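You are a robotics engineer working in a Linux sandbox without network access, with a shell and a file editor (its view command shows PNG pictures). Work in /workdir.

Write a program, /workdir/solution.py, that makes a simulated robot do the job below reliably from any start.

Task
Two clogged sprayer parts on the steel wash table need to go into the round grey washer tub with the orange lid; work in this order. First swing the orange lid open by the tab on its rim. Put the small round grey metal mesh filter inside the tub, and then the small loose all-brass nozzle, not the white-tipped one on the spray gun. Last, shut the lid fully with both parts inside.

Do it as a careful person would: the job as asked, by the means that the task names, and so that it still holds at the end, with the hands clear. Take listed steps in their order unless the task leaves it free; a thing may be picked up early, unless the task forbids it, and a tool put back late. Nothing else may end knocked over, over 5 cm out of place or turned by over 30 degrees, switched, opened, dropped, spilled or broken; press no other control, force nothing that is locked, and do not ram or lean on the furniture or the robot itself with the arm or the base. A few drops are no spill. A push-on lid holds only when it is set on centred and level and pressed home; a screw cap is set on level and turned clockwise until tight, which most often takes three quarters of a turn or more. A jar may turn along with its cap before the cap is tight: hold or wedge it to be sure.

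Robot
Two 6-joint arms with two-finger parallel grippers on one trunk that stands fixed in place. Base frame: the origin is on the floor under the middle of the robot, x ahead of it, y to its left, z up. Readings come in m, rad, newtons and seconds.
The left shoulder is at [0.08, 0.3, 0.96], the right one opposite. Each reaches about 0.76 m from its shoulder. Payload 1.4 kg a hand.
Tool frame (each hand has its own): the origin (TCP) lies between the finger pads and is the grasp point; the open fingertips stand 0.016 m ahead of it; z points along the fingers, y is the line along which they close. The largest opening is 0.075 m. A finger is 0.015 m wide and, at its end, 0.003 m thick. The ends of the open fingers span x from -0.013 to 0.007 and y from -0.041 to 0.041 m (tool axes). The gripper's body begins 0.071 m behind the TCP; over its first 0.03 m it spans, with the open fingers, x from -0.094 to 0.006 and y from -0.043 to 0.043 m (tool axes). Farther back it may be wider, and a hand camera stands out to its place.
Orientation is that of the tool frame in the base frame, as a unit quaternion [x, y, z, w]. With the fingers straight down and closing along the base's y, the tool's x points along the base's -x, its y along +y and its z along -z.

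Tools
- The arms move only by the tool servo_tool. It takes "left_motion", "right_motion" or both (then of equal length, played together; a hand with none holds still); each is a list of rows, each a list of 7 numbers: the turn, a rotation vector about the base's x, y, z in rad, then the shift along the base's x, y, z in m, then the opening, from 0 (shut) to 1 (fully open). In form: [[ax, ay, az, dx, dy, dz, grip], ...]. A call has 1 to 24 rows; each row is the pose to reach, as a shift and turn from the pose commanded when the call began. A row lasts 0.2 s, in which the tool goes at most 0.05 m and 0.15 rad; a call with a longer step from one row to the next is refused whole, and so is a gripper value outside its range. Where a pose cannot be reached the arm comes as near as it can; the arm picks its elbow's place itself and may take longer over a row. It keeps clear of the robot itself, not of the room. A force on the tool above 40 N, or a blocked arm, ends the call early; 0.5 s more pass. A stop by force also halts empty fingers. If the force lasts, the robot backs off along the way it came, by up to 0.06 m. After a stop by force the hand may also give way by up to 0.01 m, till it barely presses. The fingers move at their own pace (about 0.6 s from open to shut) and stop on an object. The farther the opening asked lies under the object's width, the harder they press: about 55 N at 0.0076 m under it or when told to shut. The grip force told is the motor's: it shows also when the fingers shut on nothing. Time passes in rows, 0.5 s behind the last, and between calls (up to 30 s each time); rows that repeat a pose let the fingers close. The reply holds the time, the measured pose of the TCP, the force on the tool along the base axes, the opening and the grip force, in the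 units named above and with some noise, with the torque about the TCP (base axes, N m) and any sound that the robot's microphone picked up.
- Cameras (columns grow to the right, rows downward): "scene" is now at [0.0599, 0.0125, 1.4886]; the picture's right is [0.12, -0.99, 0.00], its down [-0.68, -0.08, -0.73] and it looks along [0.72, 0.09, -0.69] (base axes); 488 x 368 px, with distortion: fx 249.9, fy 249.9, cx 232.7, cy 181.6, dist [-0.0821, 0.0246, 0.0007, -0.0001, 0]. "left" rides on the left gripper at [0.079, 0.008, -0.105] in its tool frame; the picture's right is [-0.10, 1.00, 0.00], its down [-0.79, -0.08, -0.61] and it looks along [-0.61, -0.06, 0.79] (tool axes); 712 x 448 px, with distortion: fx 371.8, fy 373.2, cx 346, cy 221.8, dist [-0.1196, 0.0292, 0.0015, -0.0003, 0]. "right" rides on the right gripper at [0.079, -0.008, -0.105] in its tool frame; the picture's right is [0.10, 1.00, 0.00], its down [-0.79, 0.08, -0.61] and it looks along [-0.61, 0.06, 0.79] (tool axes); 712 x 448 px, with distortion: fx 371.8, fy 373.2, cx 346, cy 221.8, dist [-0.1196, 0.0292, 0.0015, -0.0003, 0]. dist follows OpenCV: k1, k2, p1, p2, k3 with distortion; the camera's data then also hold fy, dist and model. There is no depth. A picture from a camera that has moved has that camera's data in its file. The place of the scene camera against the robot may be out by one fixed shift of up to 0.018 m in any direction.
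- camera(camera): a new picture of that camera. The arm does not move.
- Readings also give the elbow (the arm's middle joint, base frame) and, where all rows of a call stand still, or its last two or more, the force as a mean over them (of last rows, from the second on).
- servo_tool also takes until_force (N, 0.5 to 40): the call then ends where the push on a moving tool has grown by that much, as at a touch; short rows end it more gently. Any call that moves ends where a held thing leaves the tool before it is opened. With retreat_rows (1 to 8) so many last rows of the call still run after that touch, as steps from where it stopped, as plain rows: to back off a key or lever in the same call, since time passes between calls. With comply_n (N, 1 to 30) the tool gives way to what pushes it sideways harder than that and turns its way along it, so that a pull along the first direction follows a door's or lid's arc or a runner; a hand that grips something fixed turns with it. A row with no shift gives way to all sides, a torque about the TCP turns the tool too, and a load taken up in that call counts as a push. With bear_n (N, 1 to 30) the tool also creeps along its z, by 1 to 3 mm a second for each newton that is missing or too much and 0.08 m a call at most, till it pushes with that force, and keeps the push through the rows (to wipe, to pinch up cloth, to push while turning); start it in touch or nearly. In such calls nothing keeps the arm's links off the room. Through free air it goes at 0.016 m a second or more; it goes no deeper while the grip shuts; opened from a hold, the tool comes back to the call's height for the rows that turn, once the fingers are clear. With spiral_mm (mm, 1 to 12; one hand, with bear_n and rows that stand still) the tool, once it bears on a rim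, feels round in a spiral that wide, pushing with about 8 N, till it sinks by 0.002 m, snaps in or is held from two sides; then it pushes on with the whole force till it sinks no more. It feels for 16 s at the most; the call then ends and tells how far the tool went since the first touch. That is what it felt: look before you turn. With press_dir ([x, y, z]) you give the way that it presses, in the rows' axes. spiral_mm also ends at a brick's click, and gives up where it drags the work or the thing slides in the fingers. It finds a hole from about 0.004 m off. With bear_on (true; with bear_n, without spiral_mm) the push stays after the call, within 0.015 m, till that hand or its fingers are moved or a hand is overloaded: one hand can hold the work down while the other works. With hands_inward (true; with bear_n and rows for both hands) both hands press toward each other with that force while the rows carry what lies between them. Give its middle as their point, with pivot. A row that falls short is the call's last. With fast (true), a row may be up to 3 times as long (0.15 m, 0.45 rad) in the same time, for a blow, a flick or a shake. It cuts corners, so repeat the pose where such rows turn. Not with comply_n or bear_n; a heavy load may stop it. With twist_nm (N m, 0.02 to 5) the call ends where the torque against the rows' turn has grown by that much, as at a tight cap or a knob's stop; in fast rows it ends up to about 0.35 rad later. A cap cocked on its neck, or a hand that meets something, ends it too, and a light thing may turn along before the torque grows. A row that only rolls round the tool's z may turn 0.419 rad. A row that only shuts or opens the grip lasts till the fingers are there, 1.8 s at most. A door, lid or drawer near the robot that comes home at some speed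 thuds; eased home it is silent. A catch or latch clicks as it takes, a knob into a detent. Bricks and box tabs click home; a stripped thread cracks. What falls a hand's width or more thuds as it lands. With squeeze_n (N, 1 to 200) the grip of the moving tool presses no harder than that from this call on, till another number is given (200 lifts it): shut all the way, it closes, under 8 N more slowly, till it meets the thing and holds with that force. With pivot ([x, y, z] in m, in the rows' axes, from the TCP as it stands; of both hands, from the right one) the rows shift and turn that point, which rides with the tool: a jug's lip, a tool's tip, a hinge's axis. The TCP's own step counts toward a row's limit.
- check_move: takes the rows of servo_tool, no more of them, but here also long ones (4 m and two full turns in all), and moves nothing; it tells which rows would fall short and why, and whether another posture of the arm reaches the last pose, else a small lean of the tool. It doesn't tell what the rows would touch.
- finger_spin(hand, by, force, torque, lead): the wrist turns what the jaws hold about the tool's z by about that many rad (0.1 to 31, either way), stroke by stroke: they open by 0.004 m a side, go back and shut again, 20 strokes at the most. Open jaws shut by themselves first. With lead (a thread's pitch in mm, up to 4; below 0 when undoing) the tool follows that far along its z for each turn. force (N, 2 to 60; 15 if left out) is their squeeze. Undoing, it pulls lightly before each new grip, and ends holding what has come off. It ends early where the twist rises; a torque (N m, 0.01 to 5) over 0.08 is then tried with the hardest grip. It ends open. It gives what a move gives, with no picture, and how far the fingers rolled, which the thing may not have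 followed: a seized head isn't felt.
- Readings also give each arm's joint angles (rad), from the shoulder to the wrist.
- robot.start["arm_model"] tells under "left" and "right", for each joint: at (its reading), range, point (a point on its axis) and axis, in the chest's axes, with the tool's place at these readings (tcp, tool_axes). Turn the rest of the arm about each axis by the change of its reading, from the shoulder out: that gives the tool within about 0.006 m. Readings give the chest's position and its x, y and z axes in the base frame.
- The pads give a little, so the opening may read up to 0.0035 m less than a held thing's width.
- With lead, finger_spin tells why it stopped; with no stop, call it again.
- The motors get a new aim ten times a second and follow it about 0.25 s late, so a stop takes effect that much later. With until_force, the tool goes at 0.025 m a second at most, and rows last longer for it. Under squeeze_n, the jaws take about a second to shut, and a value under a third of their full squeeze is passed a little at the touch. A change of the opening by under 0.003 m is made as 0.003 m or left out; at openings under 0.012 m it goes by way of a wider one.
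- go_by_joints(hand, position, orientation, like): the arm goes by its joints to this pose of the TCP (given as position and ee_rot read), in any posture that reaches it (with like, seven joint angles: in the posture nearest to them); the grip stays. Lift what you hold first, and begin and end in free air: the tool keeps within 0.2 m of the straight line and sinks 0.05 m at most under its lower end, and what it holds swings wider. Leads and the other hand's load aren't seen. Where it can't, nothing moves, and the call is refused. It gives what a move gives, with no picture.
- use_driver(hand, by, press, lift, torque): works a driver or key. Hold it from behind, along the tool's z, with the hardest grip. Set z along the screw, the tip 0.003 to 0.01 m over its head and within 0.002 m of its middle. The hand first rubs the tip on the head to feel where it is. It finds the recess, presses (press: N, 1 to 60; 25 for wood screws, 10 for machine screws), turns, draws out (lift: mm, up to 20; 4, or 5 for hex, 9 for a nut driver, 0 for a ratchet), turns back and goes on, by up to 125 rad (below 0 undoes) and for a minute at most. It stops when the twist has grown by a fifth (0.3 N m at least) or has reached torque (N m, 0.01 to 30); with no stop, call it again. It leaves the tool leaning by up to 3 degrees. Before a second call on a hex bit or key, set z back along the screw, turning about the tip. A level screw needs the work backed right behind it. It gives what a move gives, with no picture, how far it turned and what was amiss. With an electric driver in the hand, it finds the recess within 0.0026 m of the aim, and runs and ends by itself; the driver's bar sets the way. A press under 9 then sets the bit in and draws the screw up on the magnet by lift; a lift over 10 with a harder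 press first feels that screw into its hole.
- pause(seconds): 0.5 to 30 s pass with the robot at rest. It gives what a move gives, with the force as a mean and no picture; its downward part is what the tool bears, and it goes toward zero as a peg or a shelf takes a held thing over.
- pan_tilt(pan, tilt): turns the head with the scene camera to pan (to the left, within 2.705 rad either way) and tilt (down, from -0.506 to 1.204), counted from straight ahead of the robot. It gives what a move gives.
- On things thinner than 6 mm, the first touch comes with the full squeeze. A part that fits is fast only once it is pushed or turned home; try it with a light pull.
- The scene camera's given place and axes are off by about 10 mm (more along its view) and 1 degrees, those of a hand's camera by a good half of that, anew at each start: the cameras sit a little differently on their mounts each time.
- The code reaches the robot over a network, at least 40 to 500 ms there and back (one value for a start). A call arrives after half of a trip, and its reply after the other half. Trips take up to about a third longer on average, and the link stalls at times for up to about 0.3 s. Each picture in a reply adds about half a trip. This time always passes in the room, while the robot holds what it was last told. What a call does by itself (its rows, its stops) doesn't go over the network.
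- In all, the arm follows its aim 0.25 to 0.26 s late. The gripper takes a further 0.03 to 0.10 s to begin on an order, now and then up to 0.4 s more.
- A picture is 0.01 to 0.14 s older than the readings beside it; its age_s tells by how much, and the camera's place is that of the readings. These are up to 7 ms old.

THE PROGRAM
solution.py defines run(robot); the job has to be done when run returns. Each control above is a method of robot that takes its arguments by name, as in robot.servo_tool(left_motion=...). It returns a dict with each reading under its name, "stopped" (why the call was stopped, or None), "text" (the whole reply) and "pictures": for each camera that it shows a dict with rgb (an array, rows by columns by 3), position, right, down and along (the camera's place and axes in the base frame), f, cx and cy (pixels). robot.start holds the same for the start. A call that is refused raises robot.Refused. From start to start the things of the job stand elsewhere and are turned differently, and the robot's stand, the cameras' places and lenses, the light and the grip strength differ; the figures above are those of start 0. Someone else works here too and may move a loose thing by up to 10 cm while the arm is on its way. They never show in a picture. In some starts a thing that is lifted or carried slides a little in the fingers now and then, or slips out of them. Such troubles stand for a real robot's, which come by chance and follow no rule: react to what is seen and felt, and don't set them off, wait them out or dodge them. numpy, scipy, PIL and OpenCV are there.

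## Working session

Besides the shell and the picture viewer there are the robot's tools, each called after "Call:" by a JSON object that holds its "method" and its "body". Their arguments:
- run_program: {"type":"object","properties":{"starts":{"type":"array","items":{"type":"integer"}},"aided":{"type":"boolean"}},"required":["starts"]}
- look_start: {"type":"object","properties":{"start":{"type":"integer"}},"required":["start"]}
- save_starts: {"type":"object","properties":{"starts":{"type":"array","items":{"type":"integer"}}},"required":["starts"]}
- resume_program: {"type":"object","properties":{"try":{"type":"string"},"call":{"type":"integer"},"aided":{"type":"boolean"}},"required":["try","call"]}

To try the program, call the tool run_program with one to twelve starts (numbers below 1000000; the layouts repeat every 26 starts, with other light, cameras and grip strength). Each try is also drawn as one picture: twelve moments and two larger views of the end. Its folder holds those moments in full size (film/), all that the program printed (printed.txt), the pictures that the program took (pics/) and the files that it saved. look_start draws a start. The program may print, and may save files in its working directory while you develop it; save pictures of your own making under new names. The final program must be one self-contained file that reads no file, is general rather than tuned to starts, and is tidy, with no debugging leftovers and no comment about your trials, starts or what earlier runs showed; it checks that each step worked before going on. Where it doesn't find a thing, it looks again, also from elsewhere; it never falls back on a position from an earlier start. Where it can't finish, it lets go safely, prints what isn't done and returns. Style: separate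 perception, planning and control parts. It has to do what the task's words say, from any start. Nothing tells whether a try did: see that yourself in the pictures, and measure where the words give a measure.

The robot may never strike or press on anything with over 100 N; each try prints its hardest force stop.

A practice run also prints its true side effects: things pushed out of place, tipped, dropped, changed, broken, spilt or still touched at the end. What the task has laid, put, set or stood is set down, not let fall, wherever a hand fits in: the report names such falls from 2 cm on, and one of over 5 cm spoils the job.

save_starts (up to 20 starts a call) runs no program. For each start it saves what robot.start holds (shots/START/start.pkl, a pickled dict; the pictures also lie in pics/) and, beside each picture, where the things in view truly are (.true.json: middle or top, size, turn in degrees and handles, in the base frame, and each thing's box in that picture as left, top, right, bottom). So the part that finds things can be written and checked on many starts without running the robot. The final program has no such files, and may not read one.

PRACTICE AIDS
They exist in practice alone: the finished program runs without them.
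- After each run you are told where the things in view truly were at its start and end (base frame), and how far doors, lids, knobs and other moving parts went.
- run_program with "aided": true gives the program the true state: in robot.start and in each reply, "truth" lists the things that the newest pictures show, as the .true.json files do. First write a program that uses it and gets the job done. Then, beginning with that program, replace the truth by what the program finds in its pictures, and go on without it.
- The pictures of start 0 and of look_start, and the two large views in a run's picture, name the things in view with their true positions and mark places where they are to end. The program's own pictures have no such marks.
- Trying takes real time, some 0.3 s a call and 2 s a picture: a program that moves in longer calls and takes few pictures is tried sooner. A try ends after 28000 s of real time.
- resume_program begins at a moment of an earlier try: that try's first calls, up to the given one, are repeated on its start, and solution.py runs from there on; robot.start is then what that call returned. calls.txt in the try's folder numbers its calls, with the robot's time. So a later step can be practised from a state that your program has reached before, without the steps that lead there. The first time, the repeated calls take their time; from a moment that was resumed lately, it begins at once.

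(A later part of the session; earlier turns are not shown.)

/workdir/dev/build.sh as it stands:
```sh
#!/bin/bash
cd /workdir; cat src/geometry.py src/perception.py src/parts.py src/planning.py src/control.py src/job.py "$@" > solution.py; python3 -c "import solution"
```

```bash
cd /workdir && cat src/geometry.py src/control.py
```

```text
"""Open the washer tub, put the mesh filter and the brass nozzle inside, and shut the lid."""
import itertools
import math

import cv2
import numpy as np
from scipy.ndimage import map_coordinates
from scipy.optimize import least_squares, lsq_linear
from scipy.spatial import cKDTree
from scipy.spatial.distance import cdist
from scipy.spatial.transform import Rotation


# ---------------------------------------------------------------------------
# Geometry: the shapes of the robot and of the things
# ---------------------------------------------------------------------------

SIDES = ("left", "right")
UP = np.array([0.0, 0.0, 1.0])
TABLE = 0.80                # height of the table top
JAW = 0.075                 # widest opening of a gripper
TIP = 0.016                 # fingertips ahead of the TCP
LENS = np.array([0.079, 0.0, -0.105])   # about where a hand's camera is in the tool frame

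TUB_FLOOR = 0.812
HINGE = 0.116               # hinge behind the tub's middle
HINGE_Z = 0.914
LID_RADIUS = 0.112
LID_UNDER, LID_TOP = -0.002, 0.008      # faces of the lid, from the hinge's plane
TAB_END = 0.254             # from the hinge
TAB_HALF = 0.022

FINGER = np.array([         # stations along a finger: z, least x, most x, thickness
    [0.016, -0.008, 0.003, 0.003], [0.008, -0.013, 0.007, 0.004], [0.0, -0.017, 0.007, 0.006],
    [-0.010, -0.024, 0.007, 0.008], [-0.020, -0.034, 0.008, 0.012], [-0.030, -0.048, 0.008, 0.016],
    [-0.040, -0.068, 0.009, 0.021], [-0.050, -0.094, 0.009, 0.025], [-0.060, -0.096, 0.009, 0.025]])


def unit(v):
    v = np.asarray(v, float)
    return v / np.linalg.norm(v, axis=-1, keepdims=True)


def turn(rotvec):
    return Rotation.from_rotvec(rotvec).as_matrix()


def rotvec_of(matrix):
    return Rotation.from_matrix(matrix).as_rotvec()


def wrap(angle):
    return (angle + np.pi) % (2 * np.pi) - np.pi


def gap(*excess):
    """Distance to a body, from how far a point lies beyond each of its perpendicular bounds."""
    return np.sqrt(sum(np.maximum(e, 0) ** 2 for e in excess))


def finger_balls(stations=FINGER):
    """Balls (x, y, z, radius) that fill one finger whose pad lies in the plane y = 0."""
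    balls = []
    for z, low, high, thick in stations:
        r = thick / 2
        count = max(int((high - low) / max(thick, 0.008)) + 1, 2)
        balls += [(x, r, min(z, TIP - r), r) for x in np.linspace(low + r, high - r, count)]
    return np.array(balls)


def hand_balls(side, width):
    """Balls in the tool frame for the +y finger, the -y finger and the rest of a hand."""
    finger = finger_balls() + [0, width / 2, 0, 0]
    rails = [(x, y, -0.073, 0.014) for x in np.linspace(-0.082, -0.006, 4) for y in np.linspace(-0.036, 0.036, 4)]
    motor = [(-0.044, 0, z, 0.032) for z in (-0.105, -0.13, -0.155, -0.18)] + [(-0.082, 0, -0.097, 0.019)]
    stalk = [(x, 0, -0.12, 0.009) for x in (0.0, 0.02, 0.04, 0.06)]
    lens = [(0.086, 0.008 if side == "left" else -0.008, -0.115, 0.021)]
    return finger, finger * [1, -1, 1, 1], np.vstack([rails, motor, stalk, lens])


class Arm:
    """Kinematics of one arm, from the robot's own arm model."""

    JOINTS = [0, 1, 3, 4, 5, 6]
    STIFFNESS = np.array([80.0, 80.0, 80.0, 10.0, 10.0, 10.0])

    def __init__(self, start, side):
        model = start["arm_model"][side]
        chest = np.array(start["chest position"], float)
        axes = np.array(start["chest axes"], float).T
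        self.side = side
        self.at = np.array(model["at"], float)[self.JOINTS]
        self.limits = np.array(model["range"], float)[self.JOINTS]
        self.points = np.array(model["point"], float)[self.JOINTS] @ axes.T + chest
        self.axes = unit(np.array(model["axis"], float)[self.JOINTS] @ axes.T)
        self.tcp = axes @ np.array(model["tcp"], float) + chest
        self.tool = Rotation.from_matrix(axes @ np.array(model["tool_axes"], float).T).as_matrix()
        roll_axis = self.axes[5]
        self.wrist = self.points[5] + roll_axis * ((self.points[4] - self.points[5]) @ roll_axis)
        self.wrist_in_tool = self.tool.T @ (self.wrist - self.tcp)
        radial = np.cross(self.axes[1], UP)
        self.heading = math.atan2(radial[1], radial[0])
        flat = [complex((p - self.points[0]) @ radial, p[2]) for p in (*self.points[1:4], self.wrist)]
        self.shoulder_flat = flat[0]
        self.links = np.diff(flat)
        self.signs = np.sign([self.axes[0][2], 1, 1, 1,
                              np.cross(self.axes[4], self.tool[:, 2]) @ self.axes[1],
                              roll_axis @ self.tool[:, 2]])
        self.swing_at = math.asin(self.tool[:, 2] @ self.axes[1])
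        self.pitch_at = np.angle(complex(self.tool[:, 2] @ radial, self.tool[2, 2]))
        self.roll_at = math.atan2(self.tool[:, 0] @ self.axes[1], self.tool[:, 1] @ self.axes[1])
        self.link_balls = self._link_balls()

    def _link_balls(self):
        def row(a, b, count, radius):
            return np.c_[np.linspace(a, b, count), np.full(count, radius)]
        elbow, pitch = self.points[2:4]
        crook = elbow + 0.06 * np.cross(unit(pitch - elbow), self.axes[1])
        out = self.axes[4] * np.sign(self.axes[4] @ np.cross(self.wrist - pitch, self.axes[1]))
        return {2: row(crook, pitch, 7, 0.037),
                3: np.vstack([row(self.wrist + 0.055 * out, self.wrist + 0.078 * out, 2, 0.036),
                              row(pitch, self.wrist + 0.05 * out, 3, 0.034)])}

    def frames(self, q):
        """Turn and shift of every link against its place in the model, for joint rows q."""
        q = np.atleast_2d(q)
        rot = np.broadcast_to(np.eye(3), (len(q), 3, 3))
        shift = np.zeros((len(q), 3))
        out = []
        for j in range(6):
            skew = np.cross(np.eye(3), self.axes[j])
            angle = (q[:, j] - self.at[j])[:, None, None]
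            step = np.eye(3) + np.sin(angle) * skew + (1 - np.cos(angle)) * (skew @ skew)
            shift = shift + np.einsum("nij,nj->ni", rot, self.points[j] - step @ self.points[j])
            rot = rot @ step
            out.append((rot, shift))
        return out

    def forward(self, q):
        rot, shift = self.frames(q)[5]
        pos, rot = rot @ self.tcp + shift, rot @ self.tool
        return (pos[0], rot[0]) if np.ndim(q) == 1 else (pos, rot)

    def inverse(self, pos, rot):
        """Joint rows for tool poses, and how far (rad) each stays from a limit; below 0 is out of reach."""
        single = np.ndim(pos) == 1 and np.ndim(rot) == 2
        rot = np.reshape(rot, (-1, 3, 3))
        wrist = np.reshape(pos, (-1, 3)) + rot @ self.wrist_in_tool
        rot = np.broadcast_to(rot, (len(wrist), 3, 3))
        rel = wrist - self.points[0]
        heading = np.arctan2(rel[:, 1], rel[:, 0])
        radial = np.stack([np.cos(heading), np.sin(heading), 0 * heading], 1)
        side = np.einsum("ni,nij->nj", np.cross(UP, radial), rot)
        swing = np.arcsin(np.clip(side[:, 2], -1, 1))
        pitch = np.arctan2(rot[:, 2, 2], np.einsum("ni,ni->n", rot[:, :, 2], radial))
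        tip = wrap(pitch - self.pitch_at)
        span = (np.hypot(rel[:, 0], rel[:, 1]) + 1j * wrist[:, 2]
                - self.links[2] * np.exp(1j * tip) - self.shoulder_flat)
        a, b = np.abs(self.links[:2])
        cosine = (np.abs(span) ** 2 - a * a - b * b) / (2 * a * b)
        bend = np.arccos(np.clip(cosine, -1, 1))
        upper = np.angle(span) + np.arctan2(b * np.sin(bend), a + b * np.cos(bend))
        d_upper = wrap(upper - np.angle(self.links[0]))
        d_fore = wrap(upper - bend - np.angle(self.links[1]))
        roll = np.arctan2(side[:, 0], side[:, 1])
        q = self.at + self.signs * np.stack([
            wrap(heading - self.heading), -d_upper, d_upper - d_fore, d_fore - tip,
            swing - self.swing_at, wrap(roll - self.roll_at)], 1)
        slack = np.minimum(q - self.limits[:, 0], self.limits[:, 1] - q).min(1)
        slack = np.minimum(slack, np.minimum(bend / 2 - 0.05, 3 * (1 - cosine)))
        return (q[0], slack[0]) if single else (q, slack)

    def jacobian(self, q):
        """Tool speed (shift, then turn) for each joint's speed."""
        tcp = self.forward(q)[0]
        columns = []
        for (rot, shift), point, axis in zip(self.frames(q), self.points, self.axes):
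            axis = rot[0] @ axis
            columns.append(np.r_[np.cross(axis, tcp - rot[0] @ point - shift[0]), axis])
        return np.array(columns).T

    def balls(self, q, hand):
        """Middles (rows, balls, 3) and radii of the given hand balls, then of the wrist and forearm."""
        frames = self.frames(q)
        on_hand = np.c_[hand[:, :3] @ self.tool.T + self.tcp, hand[:, 3]]
        groups = [(5, on_hand), *self.link_balls.items()]
        middles = [b[:, :3] @ frames[link][0].transpose(0, 2, 1) + frames[link][1][:, None] for link, b in groups]
        return np.concatenate(middles, 1).astype(np.float32), np.concatenate([b[:, 3] for _, b in groups])


class Tub:
    """Where the tub stands. The lid's axes run from the hinge to the tab, along the hinge, and out of its top."""

    def __init__(self, x, y, heading):
        self.middle, self.heading = np.array([x, y, 0.0]), heading
        self.axes = turn(UP * heading)
        self.pivot = self.middle - HINGE * self.axes[:, 0] + HINGE_Z * UP
        self.wide = math.radians(90 + 2.5 * math.cos(heading))     # how far the lid is to open and stay in reach

    def lid_axes(self, angle):
        return self.axes @ turn([0, -angle, 0])

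    def to_lid(self, points, angle):
        return (points - self.pivot.astype(points.dtype)) @ self.lid_axes(angle).astype(points.dtype)

    def from_lid(self, points, angle):
        return np.asarray(points) @ self.lid_axes(angle).T + self.pivot

    @staticmethod
    def outline_gap(s, b):
        """Distance from the lid's outline, in its plane."""
        disc = np.hypot(s - HINGE, b) - LID_RADIUS
        return np.minimum(gap(disc), gap(s - TAB_END, HINGE - s, np.abs(b) - TAB_HALF))

    def body_gap(self, points):
        a, b, z = np.moveaxis((points - self.middle.astype(points.dtype)) @ self.axes.astype(points.dtype), -1, 0)
        r = np.hypot(a, b)
        wall = gap(np.abs(r - 0.1015 - 0.06 * (z - 0.81)) - 0.003, z - 0.912)
        foot = np.minimum(gap(r - 0.117, z - TUB_FLOOR), gap(np.abs(r - 0.108) - 0.009, z - 0.818))
        block = gap(np.abs(a + 0.114) - 0.009, np.abs(b) - 0.03, np.abs(z - 0.897) - 0.016)
        return np.minimum(np.minimum(wall, foot), block)

    def lid_gaps(self, points, angle):
        """Distances to the lid's plate, and to the wheel under it and the crank on it."""
        s, b, h = np.moveaxis(self.to_lid(points, angle), -1, 0)
        r = np.hypot(s - HINGE, b)
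        plate = gap(self.outline_gap(s, b), LID_UNDER - h, h - LID_TOP)
        wheel = np.minimum(gap(r - 0.06, np.abs(h + 0.075) - 0.01), gap(r - 0.009, -0.085 - h, h))
        crank = np.minimum(gap(np.abs(s - HINGE) - 0.014, -0.014 - b, b - 0.08, -h, h - 0.026),
                           gap(np.hypot(s - HINGE, b - 0.068) - 0.010, -h, h - 0.072))
        return plate, np.minimum(wheel, crank)

    def hides(self, points, eye, angle, plate=True):
        """Which points lie behind the tub or its lid."""
        sight = points[:, None] + unit(eye - points)[:, None] * np.arange(0.012, 0.45 if plate else 0.2, 0.005)[:, None]
        gaps = [self.body_gap(sight), *self.lid_gaps(sight, angle)[0 if plate else 1:]]
        before_eye = np.linalg.norm(sight - points[:, None], axis=2) < np.linalg.norm(eye - points, axis=1)[:, None]
        return np.any((np.minimum.reduce(gaps) < 0.001) & before_eye, 1)

    def screens(self, place, eyes, angle):
        """From which eyes the tub hides some of a small part that stands beside it."""
        near_side = place + 0.02 * unit((self.middle - place) * [1, 1, 0])
        return self.hides(np.tile(near_side, (len(eyes), 1)), eyes, angle)


class Room:
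    """Everything that the arms have to keep clear of."""

    CLUTTER = 0.04          # the tools that lie on the table are lower than this

    def __init__(self, tub, foamer):
        self.tub = tub
        self.foamer = foamer

    def fixed_gap(self, points, bare=None):
        """Distance to all but the lid. Round the point bare, only the table itself counts below."""
        x, y, z = np.moveaxis(points, -1, 0)
        open_table = np.hypot(x - float(self.tub.middle[0]), y - float(self.tub.middle[1])) < 0.16
        if bare is not None:
            open_table |= np.hypot(x - float(bare[0]), y - float(bare[1])) < 0.09
        below = z - TABLE - np.where(open_table, np.float32(0), np.float32(self.CLUTTER))
        dx, dy = x - float(self.foamer[0]), y - float(self.foamer[1])
        r = np.hypot(dx, dy)
        bottle = np.minimum(gap(r - 0.074, z - 1.0), gap(r - 0.03, z - 1.15))
        head = gap(np.abs(dx) - 0.025, np.abs(dy) - 0.125, z - 1.07, 0.92 - z)
        back = np.minimum(0.07 - dx, gap(-0.09 - dx, dy + 0.15, z - 0.98))
        shelf = gap(-0.10 - dx, 1.3 - z)
        trunk = np.minimum(gap(x - 0.16, np.abs(y) - 0.16, z - 0.97), gap(x - 0.1, np.abs(y) - 0.1))
        return np.minimum.reduce([below, bottle, head, back, shelf, trunk, self.tub.body_gap(points)])

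    def gaps(self, points, angle, bare=None):
        """Distances to the lid's plate, and to everything else."""
        plate, fittings = self.tub.lid_gaps(points, angle)
        return plate, np.minimum(fittings, self.fixed_gap(points, bare))


def prism(*rings):
    """Points on the rings (radius, z) of a round, convex piece."""
    bearing = np.arange(16) * np.pi / 8
    return np.vstack([np.c_[radius * np.cos(bearing), radius * np.sin(bearing), 0 * bearing + z] for radius, z in rings])


class Part:
    """A small round part, made of convex pieces about its middle; z is its axis.

    Its colour is bounded in logarithms: brightness against the table, yellowness and redness."""

    def __init__(self, name, pieces, colour, grip_radius, grip_depth):
        self.name, self.pieces, self.colour = name, pieces, np.array(colour)
        self.grip_radius, self.grip_depth = grip_radius, grip_depth
        self.radius = max(np.hypot(*piece[:, :2].T).max() for piece in pieces)
        self.height = 2 * max(piece[:, 2].max() for piece in pieces)
        yaws = np.arange(0, np.pi * len(pieces), np.pi / 8)
        self.stances = [np.eye(3)] + [turn(UP * yaw) @ turn([0, np.pi / 2, 0]) for yaw in yaws]

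    @staticmethod
    def upright(stance):
        return stance[2, 2] > 0.7

    def half_height(self, stance):
        return self.height / 2 if self.upright(stance) else 0.95 * self.radius

    def unlikeliness(self, stance):
        """What is taken off a sighting's score: a squat part seldom comes to rest on its side."""
        return 0.1 * (self.height < 2 * self.radius and not self.upright(stance))

    def overhang(self, stance):
        """How far the part's foot is to lie below the fingertips that hold it."""
        return self.height - self.grip_depth if self.upright(stance) else 0.004


FILTER = Part("mesh filter", [prism((0.0144, -0.008), (0.0156, -0.0068), (0.0156, 0.0068), (0.0144, 0.008))],
              colour=[(-0.35, 0.35), (-0.1, 0.2), (-0.12, 0.14)], grip_radius=0.0156, grip_depth=0.012)
NOZZLE = Part("brass nozzle", [prism((0.0122, -0.017), (0.0122, -0.005)), prism((0.008, -0.005), (0.008, 0.016), (0.007, 0.017))],
              colour=[(-1.0, 0.3), (0.36, 0.62), (0.03, 0.3)], grip_radius=0.008, grip_depth=0.016)


# ---------------------------------------------------------------------------
# Control: leading the arms through planned postures
# ---------------------------------------------------------------------------

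class Rig:
    """Sends paths to the servo and keeps track of where each hand was told to be.

    Postures are true ones: the belief turns them into motor readings, and a trim makes up for sag."""

    WEIGHTS = np.array([1.0, 1.0, 1.0, 0.06, 0.06, 0.06])

    def __init__(self, robot, arms, belief):
        self.robot, self.arms, self.belief = robot, arms, belief
        self.reading = robot.start
        self.aims = {side: self.read_pose(side) for side in SIDES}
        self.grips = {side: 1.0 for side in SIDES}
        self.trims = {side: np.zeros(6) for side in SIDES}
        self.clicks = 0

    def read_pose(self, side):
        return (np.array(self.reading[side + "_position"], float),
                Rotation.from_quat(self.reading[side + "_ee_rot"]).as_matrix())

    def joints(self, side):
        return self.belief.true_joints(side, np.array(self.reading[side + "_joint angles"], float)[Arm.JOINTS])

    def pose(self, side):
        return self.arms[side].forward(self.joints(side))

    def width(self, side):
        return float(self.reading[side + "_width"])

    def aim_for(self, side, q):
        return self.arms[side].forward(self.belief.read_joints(side, q) + self.trims[side])

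    def send(self, side, poses, **options):
        """Plays tool poses as rows; tells whether they ran to their end."""
        for first in range(0, len(poses), 24):
            batch = poses[first:first + 24]
            pos, rot = self.aims[side]
            rows = [[*rotvec_of(r @ rot.T).tolist(), *(p - pos).tolist(), self.grips[side]] for p, r in batch]
            self.reading = self.robot.servo_tool(**{side + "_motion": rows}, **options)
            self.clicks += sum(line.startswith("heard") and "click" in line for line in self.reading["text"].split("\n"))
            if self.reading["stopped"]:
                self.aims = {s: self.read_pose(s) for s in SIDES}
                return False
            self.aims[side] = batch[-1]
        return True

    def rows(self, side, path, step, start=None):
        """Poses at most step metres apart, from the present aim through the postures of path."""
        arm, start = self.arms[side], start or self.aims[side]
        motors = [self.belief.read_joints(side, q) + self.trims[side] for q in path]
        pos, rot = arm.forward(densify([arm.inverse(*start)[0], *motors], 0.004))
        pos[0], rot[0] = start
        turns = np.linalg.norm(rotvec_of(rot[1:] @ rot[:-1].transpose(0, 2, 1)), axis=1)
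        gone = np.r_[0, np.cumsum(np.maximum(np.linalg.norm(np.diff(pos, axis=0), axis=1), turns * 0.32))]
        marks = np.searchsorted(gone, np.linspace(0, gone[-1], int(gone[-1] / step) + 2)[1:]).clip(1, len(pos) - 1)
        marks[-1] = len(pos) - 1
        return [(pos[k], rot[k]) for k in marks]

    def follow(self, side, path, step=0.04, **options):
        return self.send(side, self.rows(side, path, step), **options)

    def error(self, side, q):
        """The shift and the turn that take the hand to a posture, the turn counted at a finger's length."""
        (pos, rot), (goal, goal_rot) = self.pose(side), self.arms[side].forward(q)
        return np.r_[goal - pos, rotvec_of(goal_rot @ rot.T)] * self.WEIGHTS

    def miss(self, side, q):
        return float(np.linalg.norm(self.error(side, q)))

    def learn(self, side, q, gain=0.8, effort=1.0):
        """Trims the aim by what the hand falls short of a posture; effort bounds how hard that can press.

        The step is damped, as a stretched arm can't make up for an error along its length."""
        speed = self.arms[side].jacobian(self.joints(side)) * self.WEIGHTS[:, None]
        limit, trim = effort * np.array([0.04, 0.06, 0.07, 0.13, 0.12, 0.09]), self.trims[side]
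        step = lsq_linear(np.vstack([speed, 0.015 * np.eye(6)]), np.r_[gain * self.error(side, q), np.zeros(6)],
                          (-limit - trim, limit - trim), method="bvls").x
        self.trims[side] = trim + step

    def settle(self, side, q, tolerance=0.002, tries=3):
        """Goes to a near posture and trims the aim until the readings agree with it."""
        self.follow(side, [q], 0.015)
        for _ in range(tries):
            if self.miss(side, q) <= tolerance:
                break
            self.learn(side, q)
            self.follow(side, [q], 0.015)
        return self.miss(side, q)

    def set_grip(self, side, width, squeeze=30):
        self.grips[side] = float(np.clip(width / JAW, 0, 1))
        self.send(side, [self.aims[side]], squeeze_n=squeeze)

    def picture(self, camera):
        return self.robot.camera(camera=camera)["pictures"][camera]
```

```bash
cd /workdir && dev/build.sh dev/wrap.py && echo built
```

```text
built
```

Call:
{"method": "run_program", "body": {"starts": [7,18,19,20,21,22], "aided": true}}

```text
start 7: the program ran to its end; ended at 272 s after 181 calls; force stops 0; side effects: none; picture: runs/018_start7/film.png
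truly, at the start (base frame, m): pad washer lid middle [0.534, 0.025, 0.917], turned to -0.0 degrees (shut 0.0, open 95.0); foam cannon mesh filter middle [0.428, -0.214, 0.808], turned -115.0 degrees; pad washer middle [0.534, 0.032, 0.855], turned -2.0 degrees; clogged brass nozzle middle [0.391, 0.234, 0.817], turned -168.0 degrees; air blow gun middle [0.55, 0.352, 0.812], turned 61.0 degrees; air blow gun trigger middle [0.512, 0.345, 0.812], turned to -0.0 degrees (shut 0.0, open 18.0); wash sponge middle [0.45, -0.43, 0.817]; forty degree nozzle middle [0.59, -0.235, 0.816], turned 90.0 degrees; spray gun trigger middle [0.534, -0.568, 0.816], turned to -0.0 degrees (shut 0.0, open 18.0); spray gun middle [0.527, -0.445, 0.816], turned 86.0 degrees; pad washer crank middle [0.571, 0.029, 0.945], turned to -0.0 degrees (shut 0.0, open 360.0); microfiber towel middle [0.825, 0.29, 0.803], its own corners [[0.911, 0.203, 0.801], [0.912, 0.21, 0.803], [0.907, 0.209, 0.804], [0.903, 0.207, 0.806]], 27% lying open
truly, at the end (base frame, m): pad washer lid middle [0.534, 0.025, 0.917], turned to 0.0 degrees (shut 0.0, open 95.0); pad washer middle [0.534, 0.033, 0.855], turned -2.0 degrees; wash sponge middle [0.45, -0.43, 0.817]; air blow gun middle [0.55, 0.352, 0.812], turned 61.0 degrees; air blow gun trigger middle [0.512, 0.345, 0.812], turned to -0.0 degrees (shut 0.0, open 18.0); spray gun trigger middle [0.534, -0.568, 0.816], turned to -0.0 degrees (shut 0.0, open 18.0); spray gun middle [0.527, -0.445, 0.816], turned 86.0 degrees; forty degree nozzle middle [0.59, -0.235, 0.816], turned 90.0 degrees; pad washer crank middle [0.57, 0.029, 0.945], turned to 1.1 degrees (shut 0.0, open 360.0)
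truly, parts that move: pad washer lid turns from 0 (shut) to 95 (open) degrees: -0 at the start, -0 to 90.5 on the way, 0 at the end; air blow gun trigger turns from 0 (shut) to 18 (open) degrees: -0 at the start, -0 to -0 on the way, -0 at the end; spray gun trigger turns from 0 (shut) to 18 (open) degrees: -0 at the start, -0 to -0 on the way, -0 at the end; pad washer crank turns from 0 (shut) to 360 (open) degrees: -0 at the start, -0 to 1.4 on the way, 1.1 at the end; foamer vent button slides from 0 (shut) to 3 (open) mm: -0 at the start, -0 to -0 on the way, -0 at the end; foamer pump slides from 0 (shut) to 55 (open) mm: -0 at the start, -0 to -0 on the way, -0 at the end; foamer thumb trigger slides from 0 (shut) to 3 (open) mm: -0 at the start, -0 to -0 on the way, -0 at the end; sprung scrubbing wheel slides from 0 (shut) to 24 (open) mm: -0 at the start, -0 to 16.9 on the way, 16.9 at the end
setback: the mesh filter is not where it was
Done: both parts are in the tub and the lid is shut.

start 18: the program ran to its end; ended at 269 s after 163 calls; force stops 0; side effects: none; picture: runs/018_start18/film.png
truly, at the start (base frame, m): pad washer lid middle [0.513, -0.075, 0.917], turned to -0.0 degrees (shut 0.0, open 95.0); foam cannon mesh filter middle [0.503, -0.266, 0.808], turned 68.0 degrees; pad washer middle [0.52, -0.075, 0.855], turned -90.0 degrees; clogged brass nozzle middle [0.471, 0.094, 0.817], turned -68.0 degrees; air blow gun middle [0.55, 0.302, 0.812], turned 61.0 degrees; air blow gun trigger middle [0.512, 0.295, 0.812], turned to -0.0 degrees (shut 0.0, open 18.0); wash sponge middle [0.45, -0.48, 0.817]; forty degree nozzle middle [0.59, -0.285, 0.816], turned 90.0 degrees; pad washer crank middle [0.518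, -0.112, 0.945], turned to -0.0 degrees (shut 0.0, open 360.0); spray gun middle [0.527, -0.495, 0.816], turned 86.0 degrees; microfiber towel middle [0.825, 0.24, 0.803], its own corners [[0.911, 0.153, 0.801], [0.912, 0.16, 0.803], [0.907, 0.159, 0.804], [0.903, 0.157, 0.806]], 27% lying open
truly, at the end (base frame, m): pad washer lid middle [0.513, -0.075, 0.917], turned to -0.0 degrees (shut 0.0, open 95.0); pad washer middle [0.521, -0.075, 0.855], turned -90.0 degrees; wash sponge middle [0.45, -0.48, 0.817]; air blow gun trigger middle [0.512, 0.295, 0.812], turned to -0.0 degrees (shut 0.0, open 18.0); air blow gun middle [0.55, 0.302, 0.812], turned 61.0 degrees; pad washer crank middle [0.518, -0.111, 0.945], turned to 0.3 degrees (shut 0.0, open 360.0); forty degree nozzle middle [0.59, -0.285, 0.816], turned 90.0 degrees; spray gun trigger middle [0.534, -0.618, 0.816], turned to -0.0 degrees (shut 0.0, open 18.0); spray gun middle [0.527, -0.495, 0.816], turned 86.0 degrees; sprung scrubbing wheel middle [0.518, -0.075, 0.844], slid to 0.0055 (shut 0.0, open 0.024)
truly, parts that move: pad washer lid turns from 0 (shut) to 95 (open) degrees: -0 at the start, -0 to 87 on the way, -0 at the end; air blow gun trigger turns from 0 (shut) to 18 (open) degrees: -0 at the start, -0 to -0 on the way, -0 at the end; pad washer crank turns from 0 (shut) to 360 (open) degrees: -0 at the start, -0.5 to 0.3 on the way, 0.3 at the end; spray gun trigger turns from 0 (shut) to 18 (open) degrees: -0 at the start, -0 to -0 on the way, -0 at the end; foamer vent button slides from 0 (shut) to 3 (open) mm: -0 at the start, -0 to -0 on the way, -0 at the end; foamer pump slides from 0 (shut) to 55 (open) mm: -0 at the start, -0 to -0 on the way, -0 at the end; foamer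 thumb trigger slides from 0 (shut) to 3 (open) mm: -0 at the start, -0 to -0 on the way, -0 at the end; sprung scrubbing wheel slides from 0 (shut) to 24 (open) mm: -0 at the start, -0 to 5.5 on the way, 5.5 at the end
Done: both parts are in the tub and the lid is shut.

start 19: the program ran to its end; ended at 327 s after 214 calls; force stops 0; side effects: pad washer was pushed out of place; picture: runs/018_start19/film.png
truly, at the start (base frame, m): pad washer lid middle [0.586, 0.038, 0.917], turned to -0.0 degrees (shut 0.0, open 95.0); pad washer middle [0.579, 0.038, 0.855], turned 89.0 degrees; wash sponge middle [0.5, -0.38, 0.817]; air blow gun middle [0.6, 0.402, 0.812], turned 61.0 degrees; air blow gun trigger middle [0.562, 0.395, 0.812], turned to -0.0 degrees (shut 0.0, open 18.0); forty degree nozzle middle [0.64, -0.185, 0.816], turned 90.0 degrees; spray gun trigger middle [0.584, -0.518, 0.816], turned to -0.0 degrees (shut 0.0, open 18.0); pad washer crank middle [0.582, 0.075, 0.945], turned to -0.0 degrees (shut 0.0, open 360.0); spray gun middle [0.577, -0.395, 0.816], turned 86.0 degrees
truly, at the end (base frame, m): pad washer lid middle [0.605, 0.019, 0.918], turned to 0.6 degrees (shut 0.0, open 95.0); pad washer middle [0.605, 0.027, 0.855], turned 3.0 degrees; wash sponge middle [0.5, -0.38, 0.817]; air blow gun middle [0.6, 0.402, 0.812], turned 61.0 degrees; air blow gun trigger middle [0.562, 0.395, 0.812], turned to -0.0 degrees (shut 0.0, open 18.0); spray gun trigger middle [0.584, -0.518, 0.816], turned to -0.0 degrees (shut 0.0, open 18.0); spray gun middle [0.577, -0.395, 0.816], turned 86.0 degrees; forty degree nozzle middle [0.64, -0.185, 0.816], turned 90.0 degrees; pad washer crank middle [0.642, 0.027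, 0.947], turned to -0.7 degrees (shut 0.0, open 360.0)
truly, parts that move: pad washer lid turns from 0 (shut) to 95 (open) degrees: -0 at the start, -0 to 89.2 on the way, 0.6 at the end; air blow gun trigger turns from 0 (shut) to 18 (open) degrees: -0 at the start, -0 to -0 on the way, -0 at the end; spray gun trigger turns from 0 (shut) to 18 (open) degrees: -0 at the start, -0 to -0 on the way, -0 at the end; pad washer crank turns from 0 (shut) to 360 (open) degrees: -0 at the start, -1.3 to -0 on the way, -0.7 at the end; foamer vent button slides from 0 (shut) to 3 (open) mm: -0 at the start, -0 to -0 on the way, -0 at the end; foamer pump slides from 0 (shut) to 55 (open) mm: -0 at the start, -0 to -0 on the way, -0 at the end; foamer thumb trigger slides from 0 (shut) to 3 (open) mm: -0 at the start, -0 to -0 on the way, -0 at the end; blower trigger slides from 0 (shut) to 3 (open) mm: -0 at the start, -0 to -0 on the way, -0 at the end
setback: the tub's hinge block is out of reach
setback: the tub's hinge block is out of reach
setback: the tub's hinge block is out of reach
Not done: leave the tub as it stood (the tub's hinge block is out of reach).

start 20: the program ran to its end; ended at 322 s after 184 calls; force stops 1, the hardest at 40 N; side effects: none; picture: runs/018_start20/film.png
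truly, at the start (base frame, m): pad washer lid middle [0.534, 0.011, 0.917], turned to -0.0 degrees (shut 0.0, open 95.0); foam cannon mesh filter middle [0.461, -0.192, 0.808], turned -21.0 degrees; pad washer middle [0.541, 0.011, 0.855], turned -94.0 degrees; clogged brass nozzle middle [0.408, 0.207, 0.817], turned 99.0 degrees; air blow gun middle [0.55, 0.352, 0.812], turned 61.0 degrees; air blow gun trigger middle [0.512, 0.345, 0.812], turned to -0.0 degrees (shut 0.0, open 18.0); wash sponge middle [0.45, -0.43, 0.817]; forty degree nozzle middle [0.59, -0.235, 0.816], turned 90.0 degrees; spray gun trigger middle [0.534, -0.568, 0.816], turned to -0.0 degrees (shut 0.0, open 18.0); pad washer crank middle [0.536, -0.026, 0.945], turned to -0.0 degrees (shut 0.0, open 360.0); spray gun middle [0.527, -0.445, 0.816], turned 86.0 degrees; microfiber towel middle [0.825, 0.29, 0.803], its own corners [[0.911, 0.203, 0.801], [0.912, 0.21, 0.803], [0.907, 0.209, 0.804], [0.903, 0.207, 0.806]], 27% lying open
truly, at the end (base frame, m): pad washer lid middle [0.531, 0.008, 0.917], turned to 0.0 degrees (shut 0.0, open 95.0); foam cannon mesh filter middle [0.511, 0.013, 0.82], turned -16.0 degrees; pad washer middle [0.539, 0.008, 0.855], turned -93.0 degrees; clogged brass nozzle middle [0.559, -0.028, 0.829], turned 165.0 degrees; wash sponge middle [0.45, -0.43, 0.817]; air blow gun middle [0.55, 0.352, 0.812], turned 61.0 degrees; air blow gun trigger middle [0.512, 0.345, 0.812], turned to -0.0 degrees (shut 0.0, open 18.0); spray gun trigger middle [0.534, -0.568, 0.816], turned to -0.0 degrees (shut 0.0, open 18.0); spray gun middle [0.527, -0.445, 0.816], turned 86.0 degrees; forty degree nozzle middle [0.59, -0.235, 0.816], turned 90.0 degrees; pad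 washer crank middle [0.534, -0.029, 0.945], turned to -0.5 degrees (shut 0.0, open 360.0)
truly, parts that move: pad washer lid turns from 0 (shut) to 95 (open) degrees: -0 at the start, -0 to 87.9 on the way, 0 at the end; air blow gun trigger turns from 0 (shut) to 18 (open) degrees: -0 at the start, -0 to -0 on the way, -0 at the end; spray gun trigger turns from 0 (shut) to 18 (open) degrees: -0 at the start, -0 to -0 on the way, -0 at the end; pad washer crank turns from 0 (shut) to 360 (open) degrees: -0 at the start, -1 to -0 on the way, -0.5 at the end; foamer vent button slides from 0 (shut) to 3 (open) mm: -0 at the start, -0 to -0 on the way, -0 at the end; foamer pump slides from 0 (shut) to 55 (open) mm: -0 at the start, -0 to -0 on the way, -0 at the end; foamer thumb trigger slides from 0 (shut) to 3 (open) mm: -0 at the start, -0 to -0 on the way, -0 at the end; sprung scrubbing wheel slides from 0 (shut) to 24 (open) mm: -0 at the start, -0 to 16.9 on the way, 16.9 at the end
setback: the mesh filter is not where it was
Done: both parts are in the tub and the lid is shut.

start 21: the program ran to its end; ended at 279 s after 162 calls; force stops 1, the hardest at 40 N; side effects: none; picture: runs/018_start21/film.png
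truly, at the start (base frame, m): pad washer lid middle [0.535, 0.001, 0.917], turned to -0.0 degrees (shut 0.0, open 95.0); foam cannon mesh filter middle [0.386, -0.236, 0.808], turned 159.0 degrees; pad washer middle [0.536, -0.006, 0.855], turned -174.0 degrees; air blow gun middle [0.55, 0.352, 0.812], turned 61.0 degrees; air blow gun trigger middle [0.512, 0.345, 0.812], turned to -0.0 degrees (shut 0.0, open 18.0); wash sponge middle [0.45, -0.43, 0.817]; forty degree nozzle middle [0.59, -0.235, 0.816], turned 90.0 degrees; spray gun trigger middle [0.534, -0.568, 0.816], turned to -0.0 degrees (shut 0.0, open 18.0); spray gun middle [0.527, -0.445, 0.816], turned 86.0 degrees; pad washer crank middle [0.5, -0.008, 0.945], turned to -0.0 degrees (shut 0.0, open 360.0); microfiber towel middle [0.825, 0.29, 0.803], its own corners [[0.911, 0.203, 0.801], [0.912, 0.21, 0.803], [0.907, 0.209, 0.804], [0.903, 0.207, 0.806]], 27% lying open
truly, at the end (base frame, m): pad washer lid middle [0.535, 0.001, 0.917], turned to 0.0 degrees (shut 0.0, open 95.0); foam cannon mesh filter middle [0.522, 0.024, 0.82], turned 82.0 degrees; pad washer middle [0.536, -0.007, 0.855], turned -174.0 degrees; clogged brass nozzle middle [0.574, 0.036, 0.829], turned -100.0 degrees; wash sponge middle [0.45, -0.43, 0.817]; air blow gun middle [0.55, 0.352, 0.812], turned 61.0 degrees; air blow gun trigger middle [0.512, 0.345, 0.812], turned to -0.0 degrees (shut 0.0, open 18.0); spray gun trigger middle [0.534, -0.568, 0.816], turned to -0.0 degrees (shut 0.0, open 18.0); spray gun middle [0.527, -0.445, 0.816], turned 86.0 degrees; forty degree nozzle middle [0.59, -0.235, 0.816], turned 90.0 degrees; pad washer crank middle [0.5, -0.009, 0.945], turned to 1.1 degrees (shut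 0.0, open 360.0)
truly, parts that move: pad washer lid turns from 0 (shut) to 95 (open) degrees: -0 at the start, -0 to 90 on the way, 0 at the end; air blow gun trigger turns from 0 (shut) to 18 (open) degrees: -0 at the start, -0 to -0 on the way, -0 at the end; spray gun trigger turns from 0 (shut) to 18 (open) degrees: -0 at the start, -0 to -0 on the way, -0 at the end; pad washer crank turns from 0 (shut) to 360 (open) degrees: -0 at the start, -0 to 1.3 on the way, 1.1 at the end; foamer vent button slides from 0 (shut) to 3 (open) mm: -0 at the start, -0 to -0 on the way, -0 at the end; foamer pump slides from 0 (shut) to 55 (open) mm: -0 at the start, -0 to -0 on the way, -0 at the end; foamer thumb trigger slides from 0 (shut) to 3 (open) mm: -0 at the start, -0 to -0 on the way, -0 at the end; sprung scrubbing wheel slides from 0 (shut) to 24 (open) mm: -0 at the start, -0 to 16.9 on the way, 16.9 at the end
Done: both parts are in the tub and the lid is shut.

start 22: the program ran to its end; ended at 388 s after 188 calls; force stops 0; side effects: none; picture: runs/018_start22/film.png
truly, at the start (base frame, m): pad washer lid middle [0.529, 0.041, 0.917], turned to -0.0 degrees (shut 0.0, open 95.0); foam cannon mesh filter middle [0.335, -0.158, 0.808], turned -20.0 degrees; pad washer middle [0.53, 0.034, 0.855], turned -172.0 degrees; clogged brass nozzle middle [0.496, 0.219, 0.817], turned -48.0 degrees; wash sponge middle [0.4, -0.38, 0.817]; air blow gun middle [0.5, 0.402, 0.812], turned 61.0 degrees; air blow gun trigger middle [0.462, 0.395, 0.812], turned to -0.0 degrees (shut 0.0, open 18.0); forty degree nozzle middle [0.54, -0.185, 0.816], turned 90.0 degrees; spray gun trigger middle [0.484, -0.518, 0.816], turned to -0.0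 degrees (shut 0.0, open 18.0); spray gun middle [0.477, -0.395, 0.816], turned 86.0 degrees; pad washer crank middle [0.494, 0.031, 0.945], turned to -0.0 degrees (shut 0.0, open 360.0); microfiber towel middle [0.775, 0.34, 0.803], its own corners [[0.861, 0.253, 0.801], [0.862, 0.26, 0.803], [0.857, 0.259, 0.804], [0.853, 0.257, 0.806]], 27% lying open; cordless blower middle [0.8, -0.445, 0.886], turned 90.0 degrees
truly, at the end (base frame, m): pad washer lid middle [0.529, 0.041, 0.917], turned to 0.0 degrees (shut 0.0, open 95.0); foam cannon mesh filter middle [0.538, 0.082, 0.82], turned -10.0 degrees; pad washer middle [0.53, 0.033, 0.855], turned -171.0 degrees; clogged brass nozzle middle [0.516, 0.025, 0.829], turned -55.0 degrees; air blow gun middle [0.5, 0.402, 0.812], turned 61.0 degrees; air blow gun trigger middle [0.462, 0.395, 0.812], turned to -0.0 degrees (shut 0.0, open 18.0); wash sponge middle [0.4, -0.38, 0.817]; spray gun trigger middle [0.484, -0.518, 0.816], turned to -0.0 degrees (shut 0.0, open 18.0); spray gun middle [0.477, -0.395, 0.816], turned 86.0 degrees; forty degree nozzle middle [0.54, -0.185, 0.816], turned 90.0 degrees; pad washer crank middle [0.494, 0.03, 0.945], turned to 0.2 degrees (shut 0.0, open 360.0); blower trigger middle [0.8, -0.445, 0.971], slid to -0.0 (shut 0.0, open 0.003); fifteen degree nozzle middle [0.855, -0.38, 1.075], turned 90.0 degrees; twenty-five degree nozzle middle [0.855, -0.45, 1.075], turned 90.0 degrees; sprung scrubbing wheel middle [0.53, 0.036, 0.856], slid to 0.0169 (shut 0.0, open 0.024)
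truly, parts that move: pad washer lid turns from 0 (shut) to 95 (open) degrees: -0 at the start, -0 to 89.2 on the way, 0 at the end; air blow gun trigger turns from 0 (shut) to 18 (open) degrees: -0 at the start, -0 to -0 on the way, -0 at the end; spray gun trigger turns from 0 (shut) to 18 (open) degrees: -0 at the start, -0 to -0 on the way, -0 at the end; pad washer crank turns from 0 (shut) to 360 (open) degrees: -0 at the start, -0.4 to 0.7 on the way, 0.2 at the end; blower trigger slides from 0 (shut) to 3 (open) mm: -0 at the start, -0 to -0 on the way, -0 at the end; foamer vent button slides from 0 (shut) to 3 (open) mm: -0 at the start, -0 to -0 on the way, -0 at the end; foamer pump slides from 0 (shut) to 55 (open) mm: -0 at the start, -0 to -0 on the way, -0 at the end; foamer thumb trigger slides from 0 (shut) to 3 (open) mm: -0 at the start, -0 to -0 on the way, -0 at the end
setback: the mesh filter is not where it was
Done: both parts are in the tub and the lid is shut.
```

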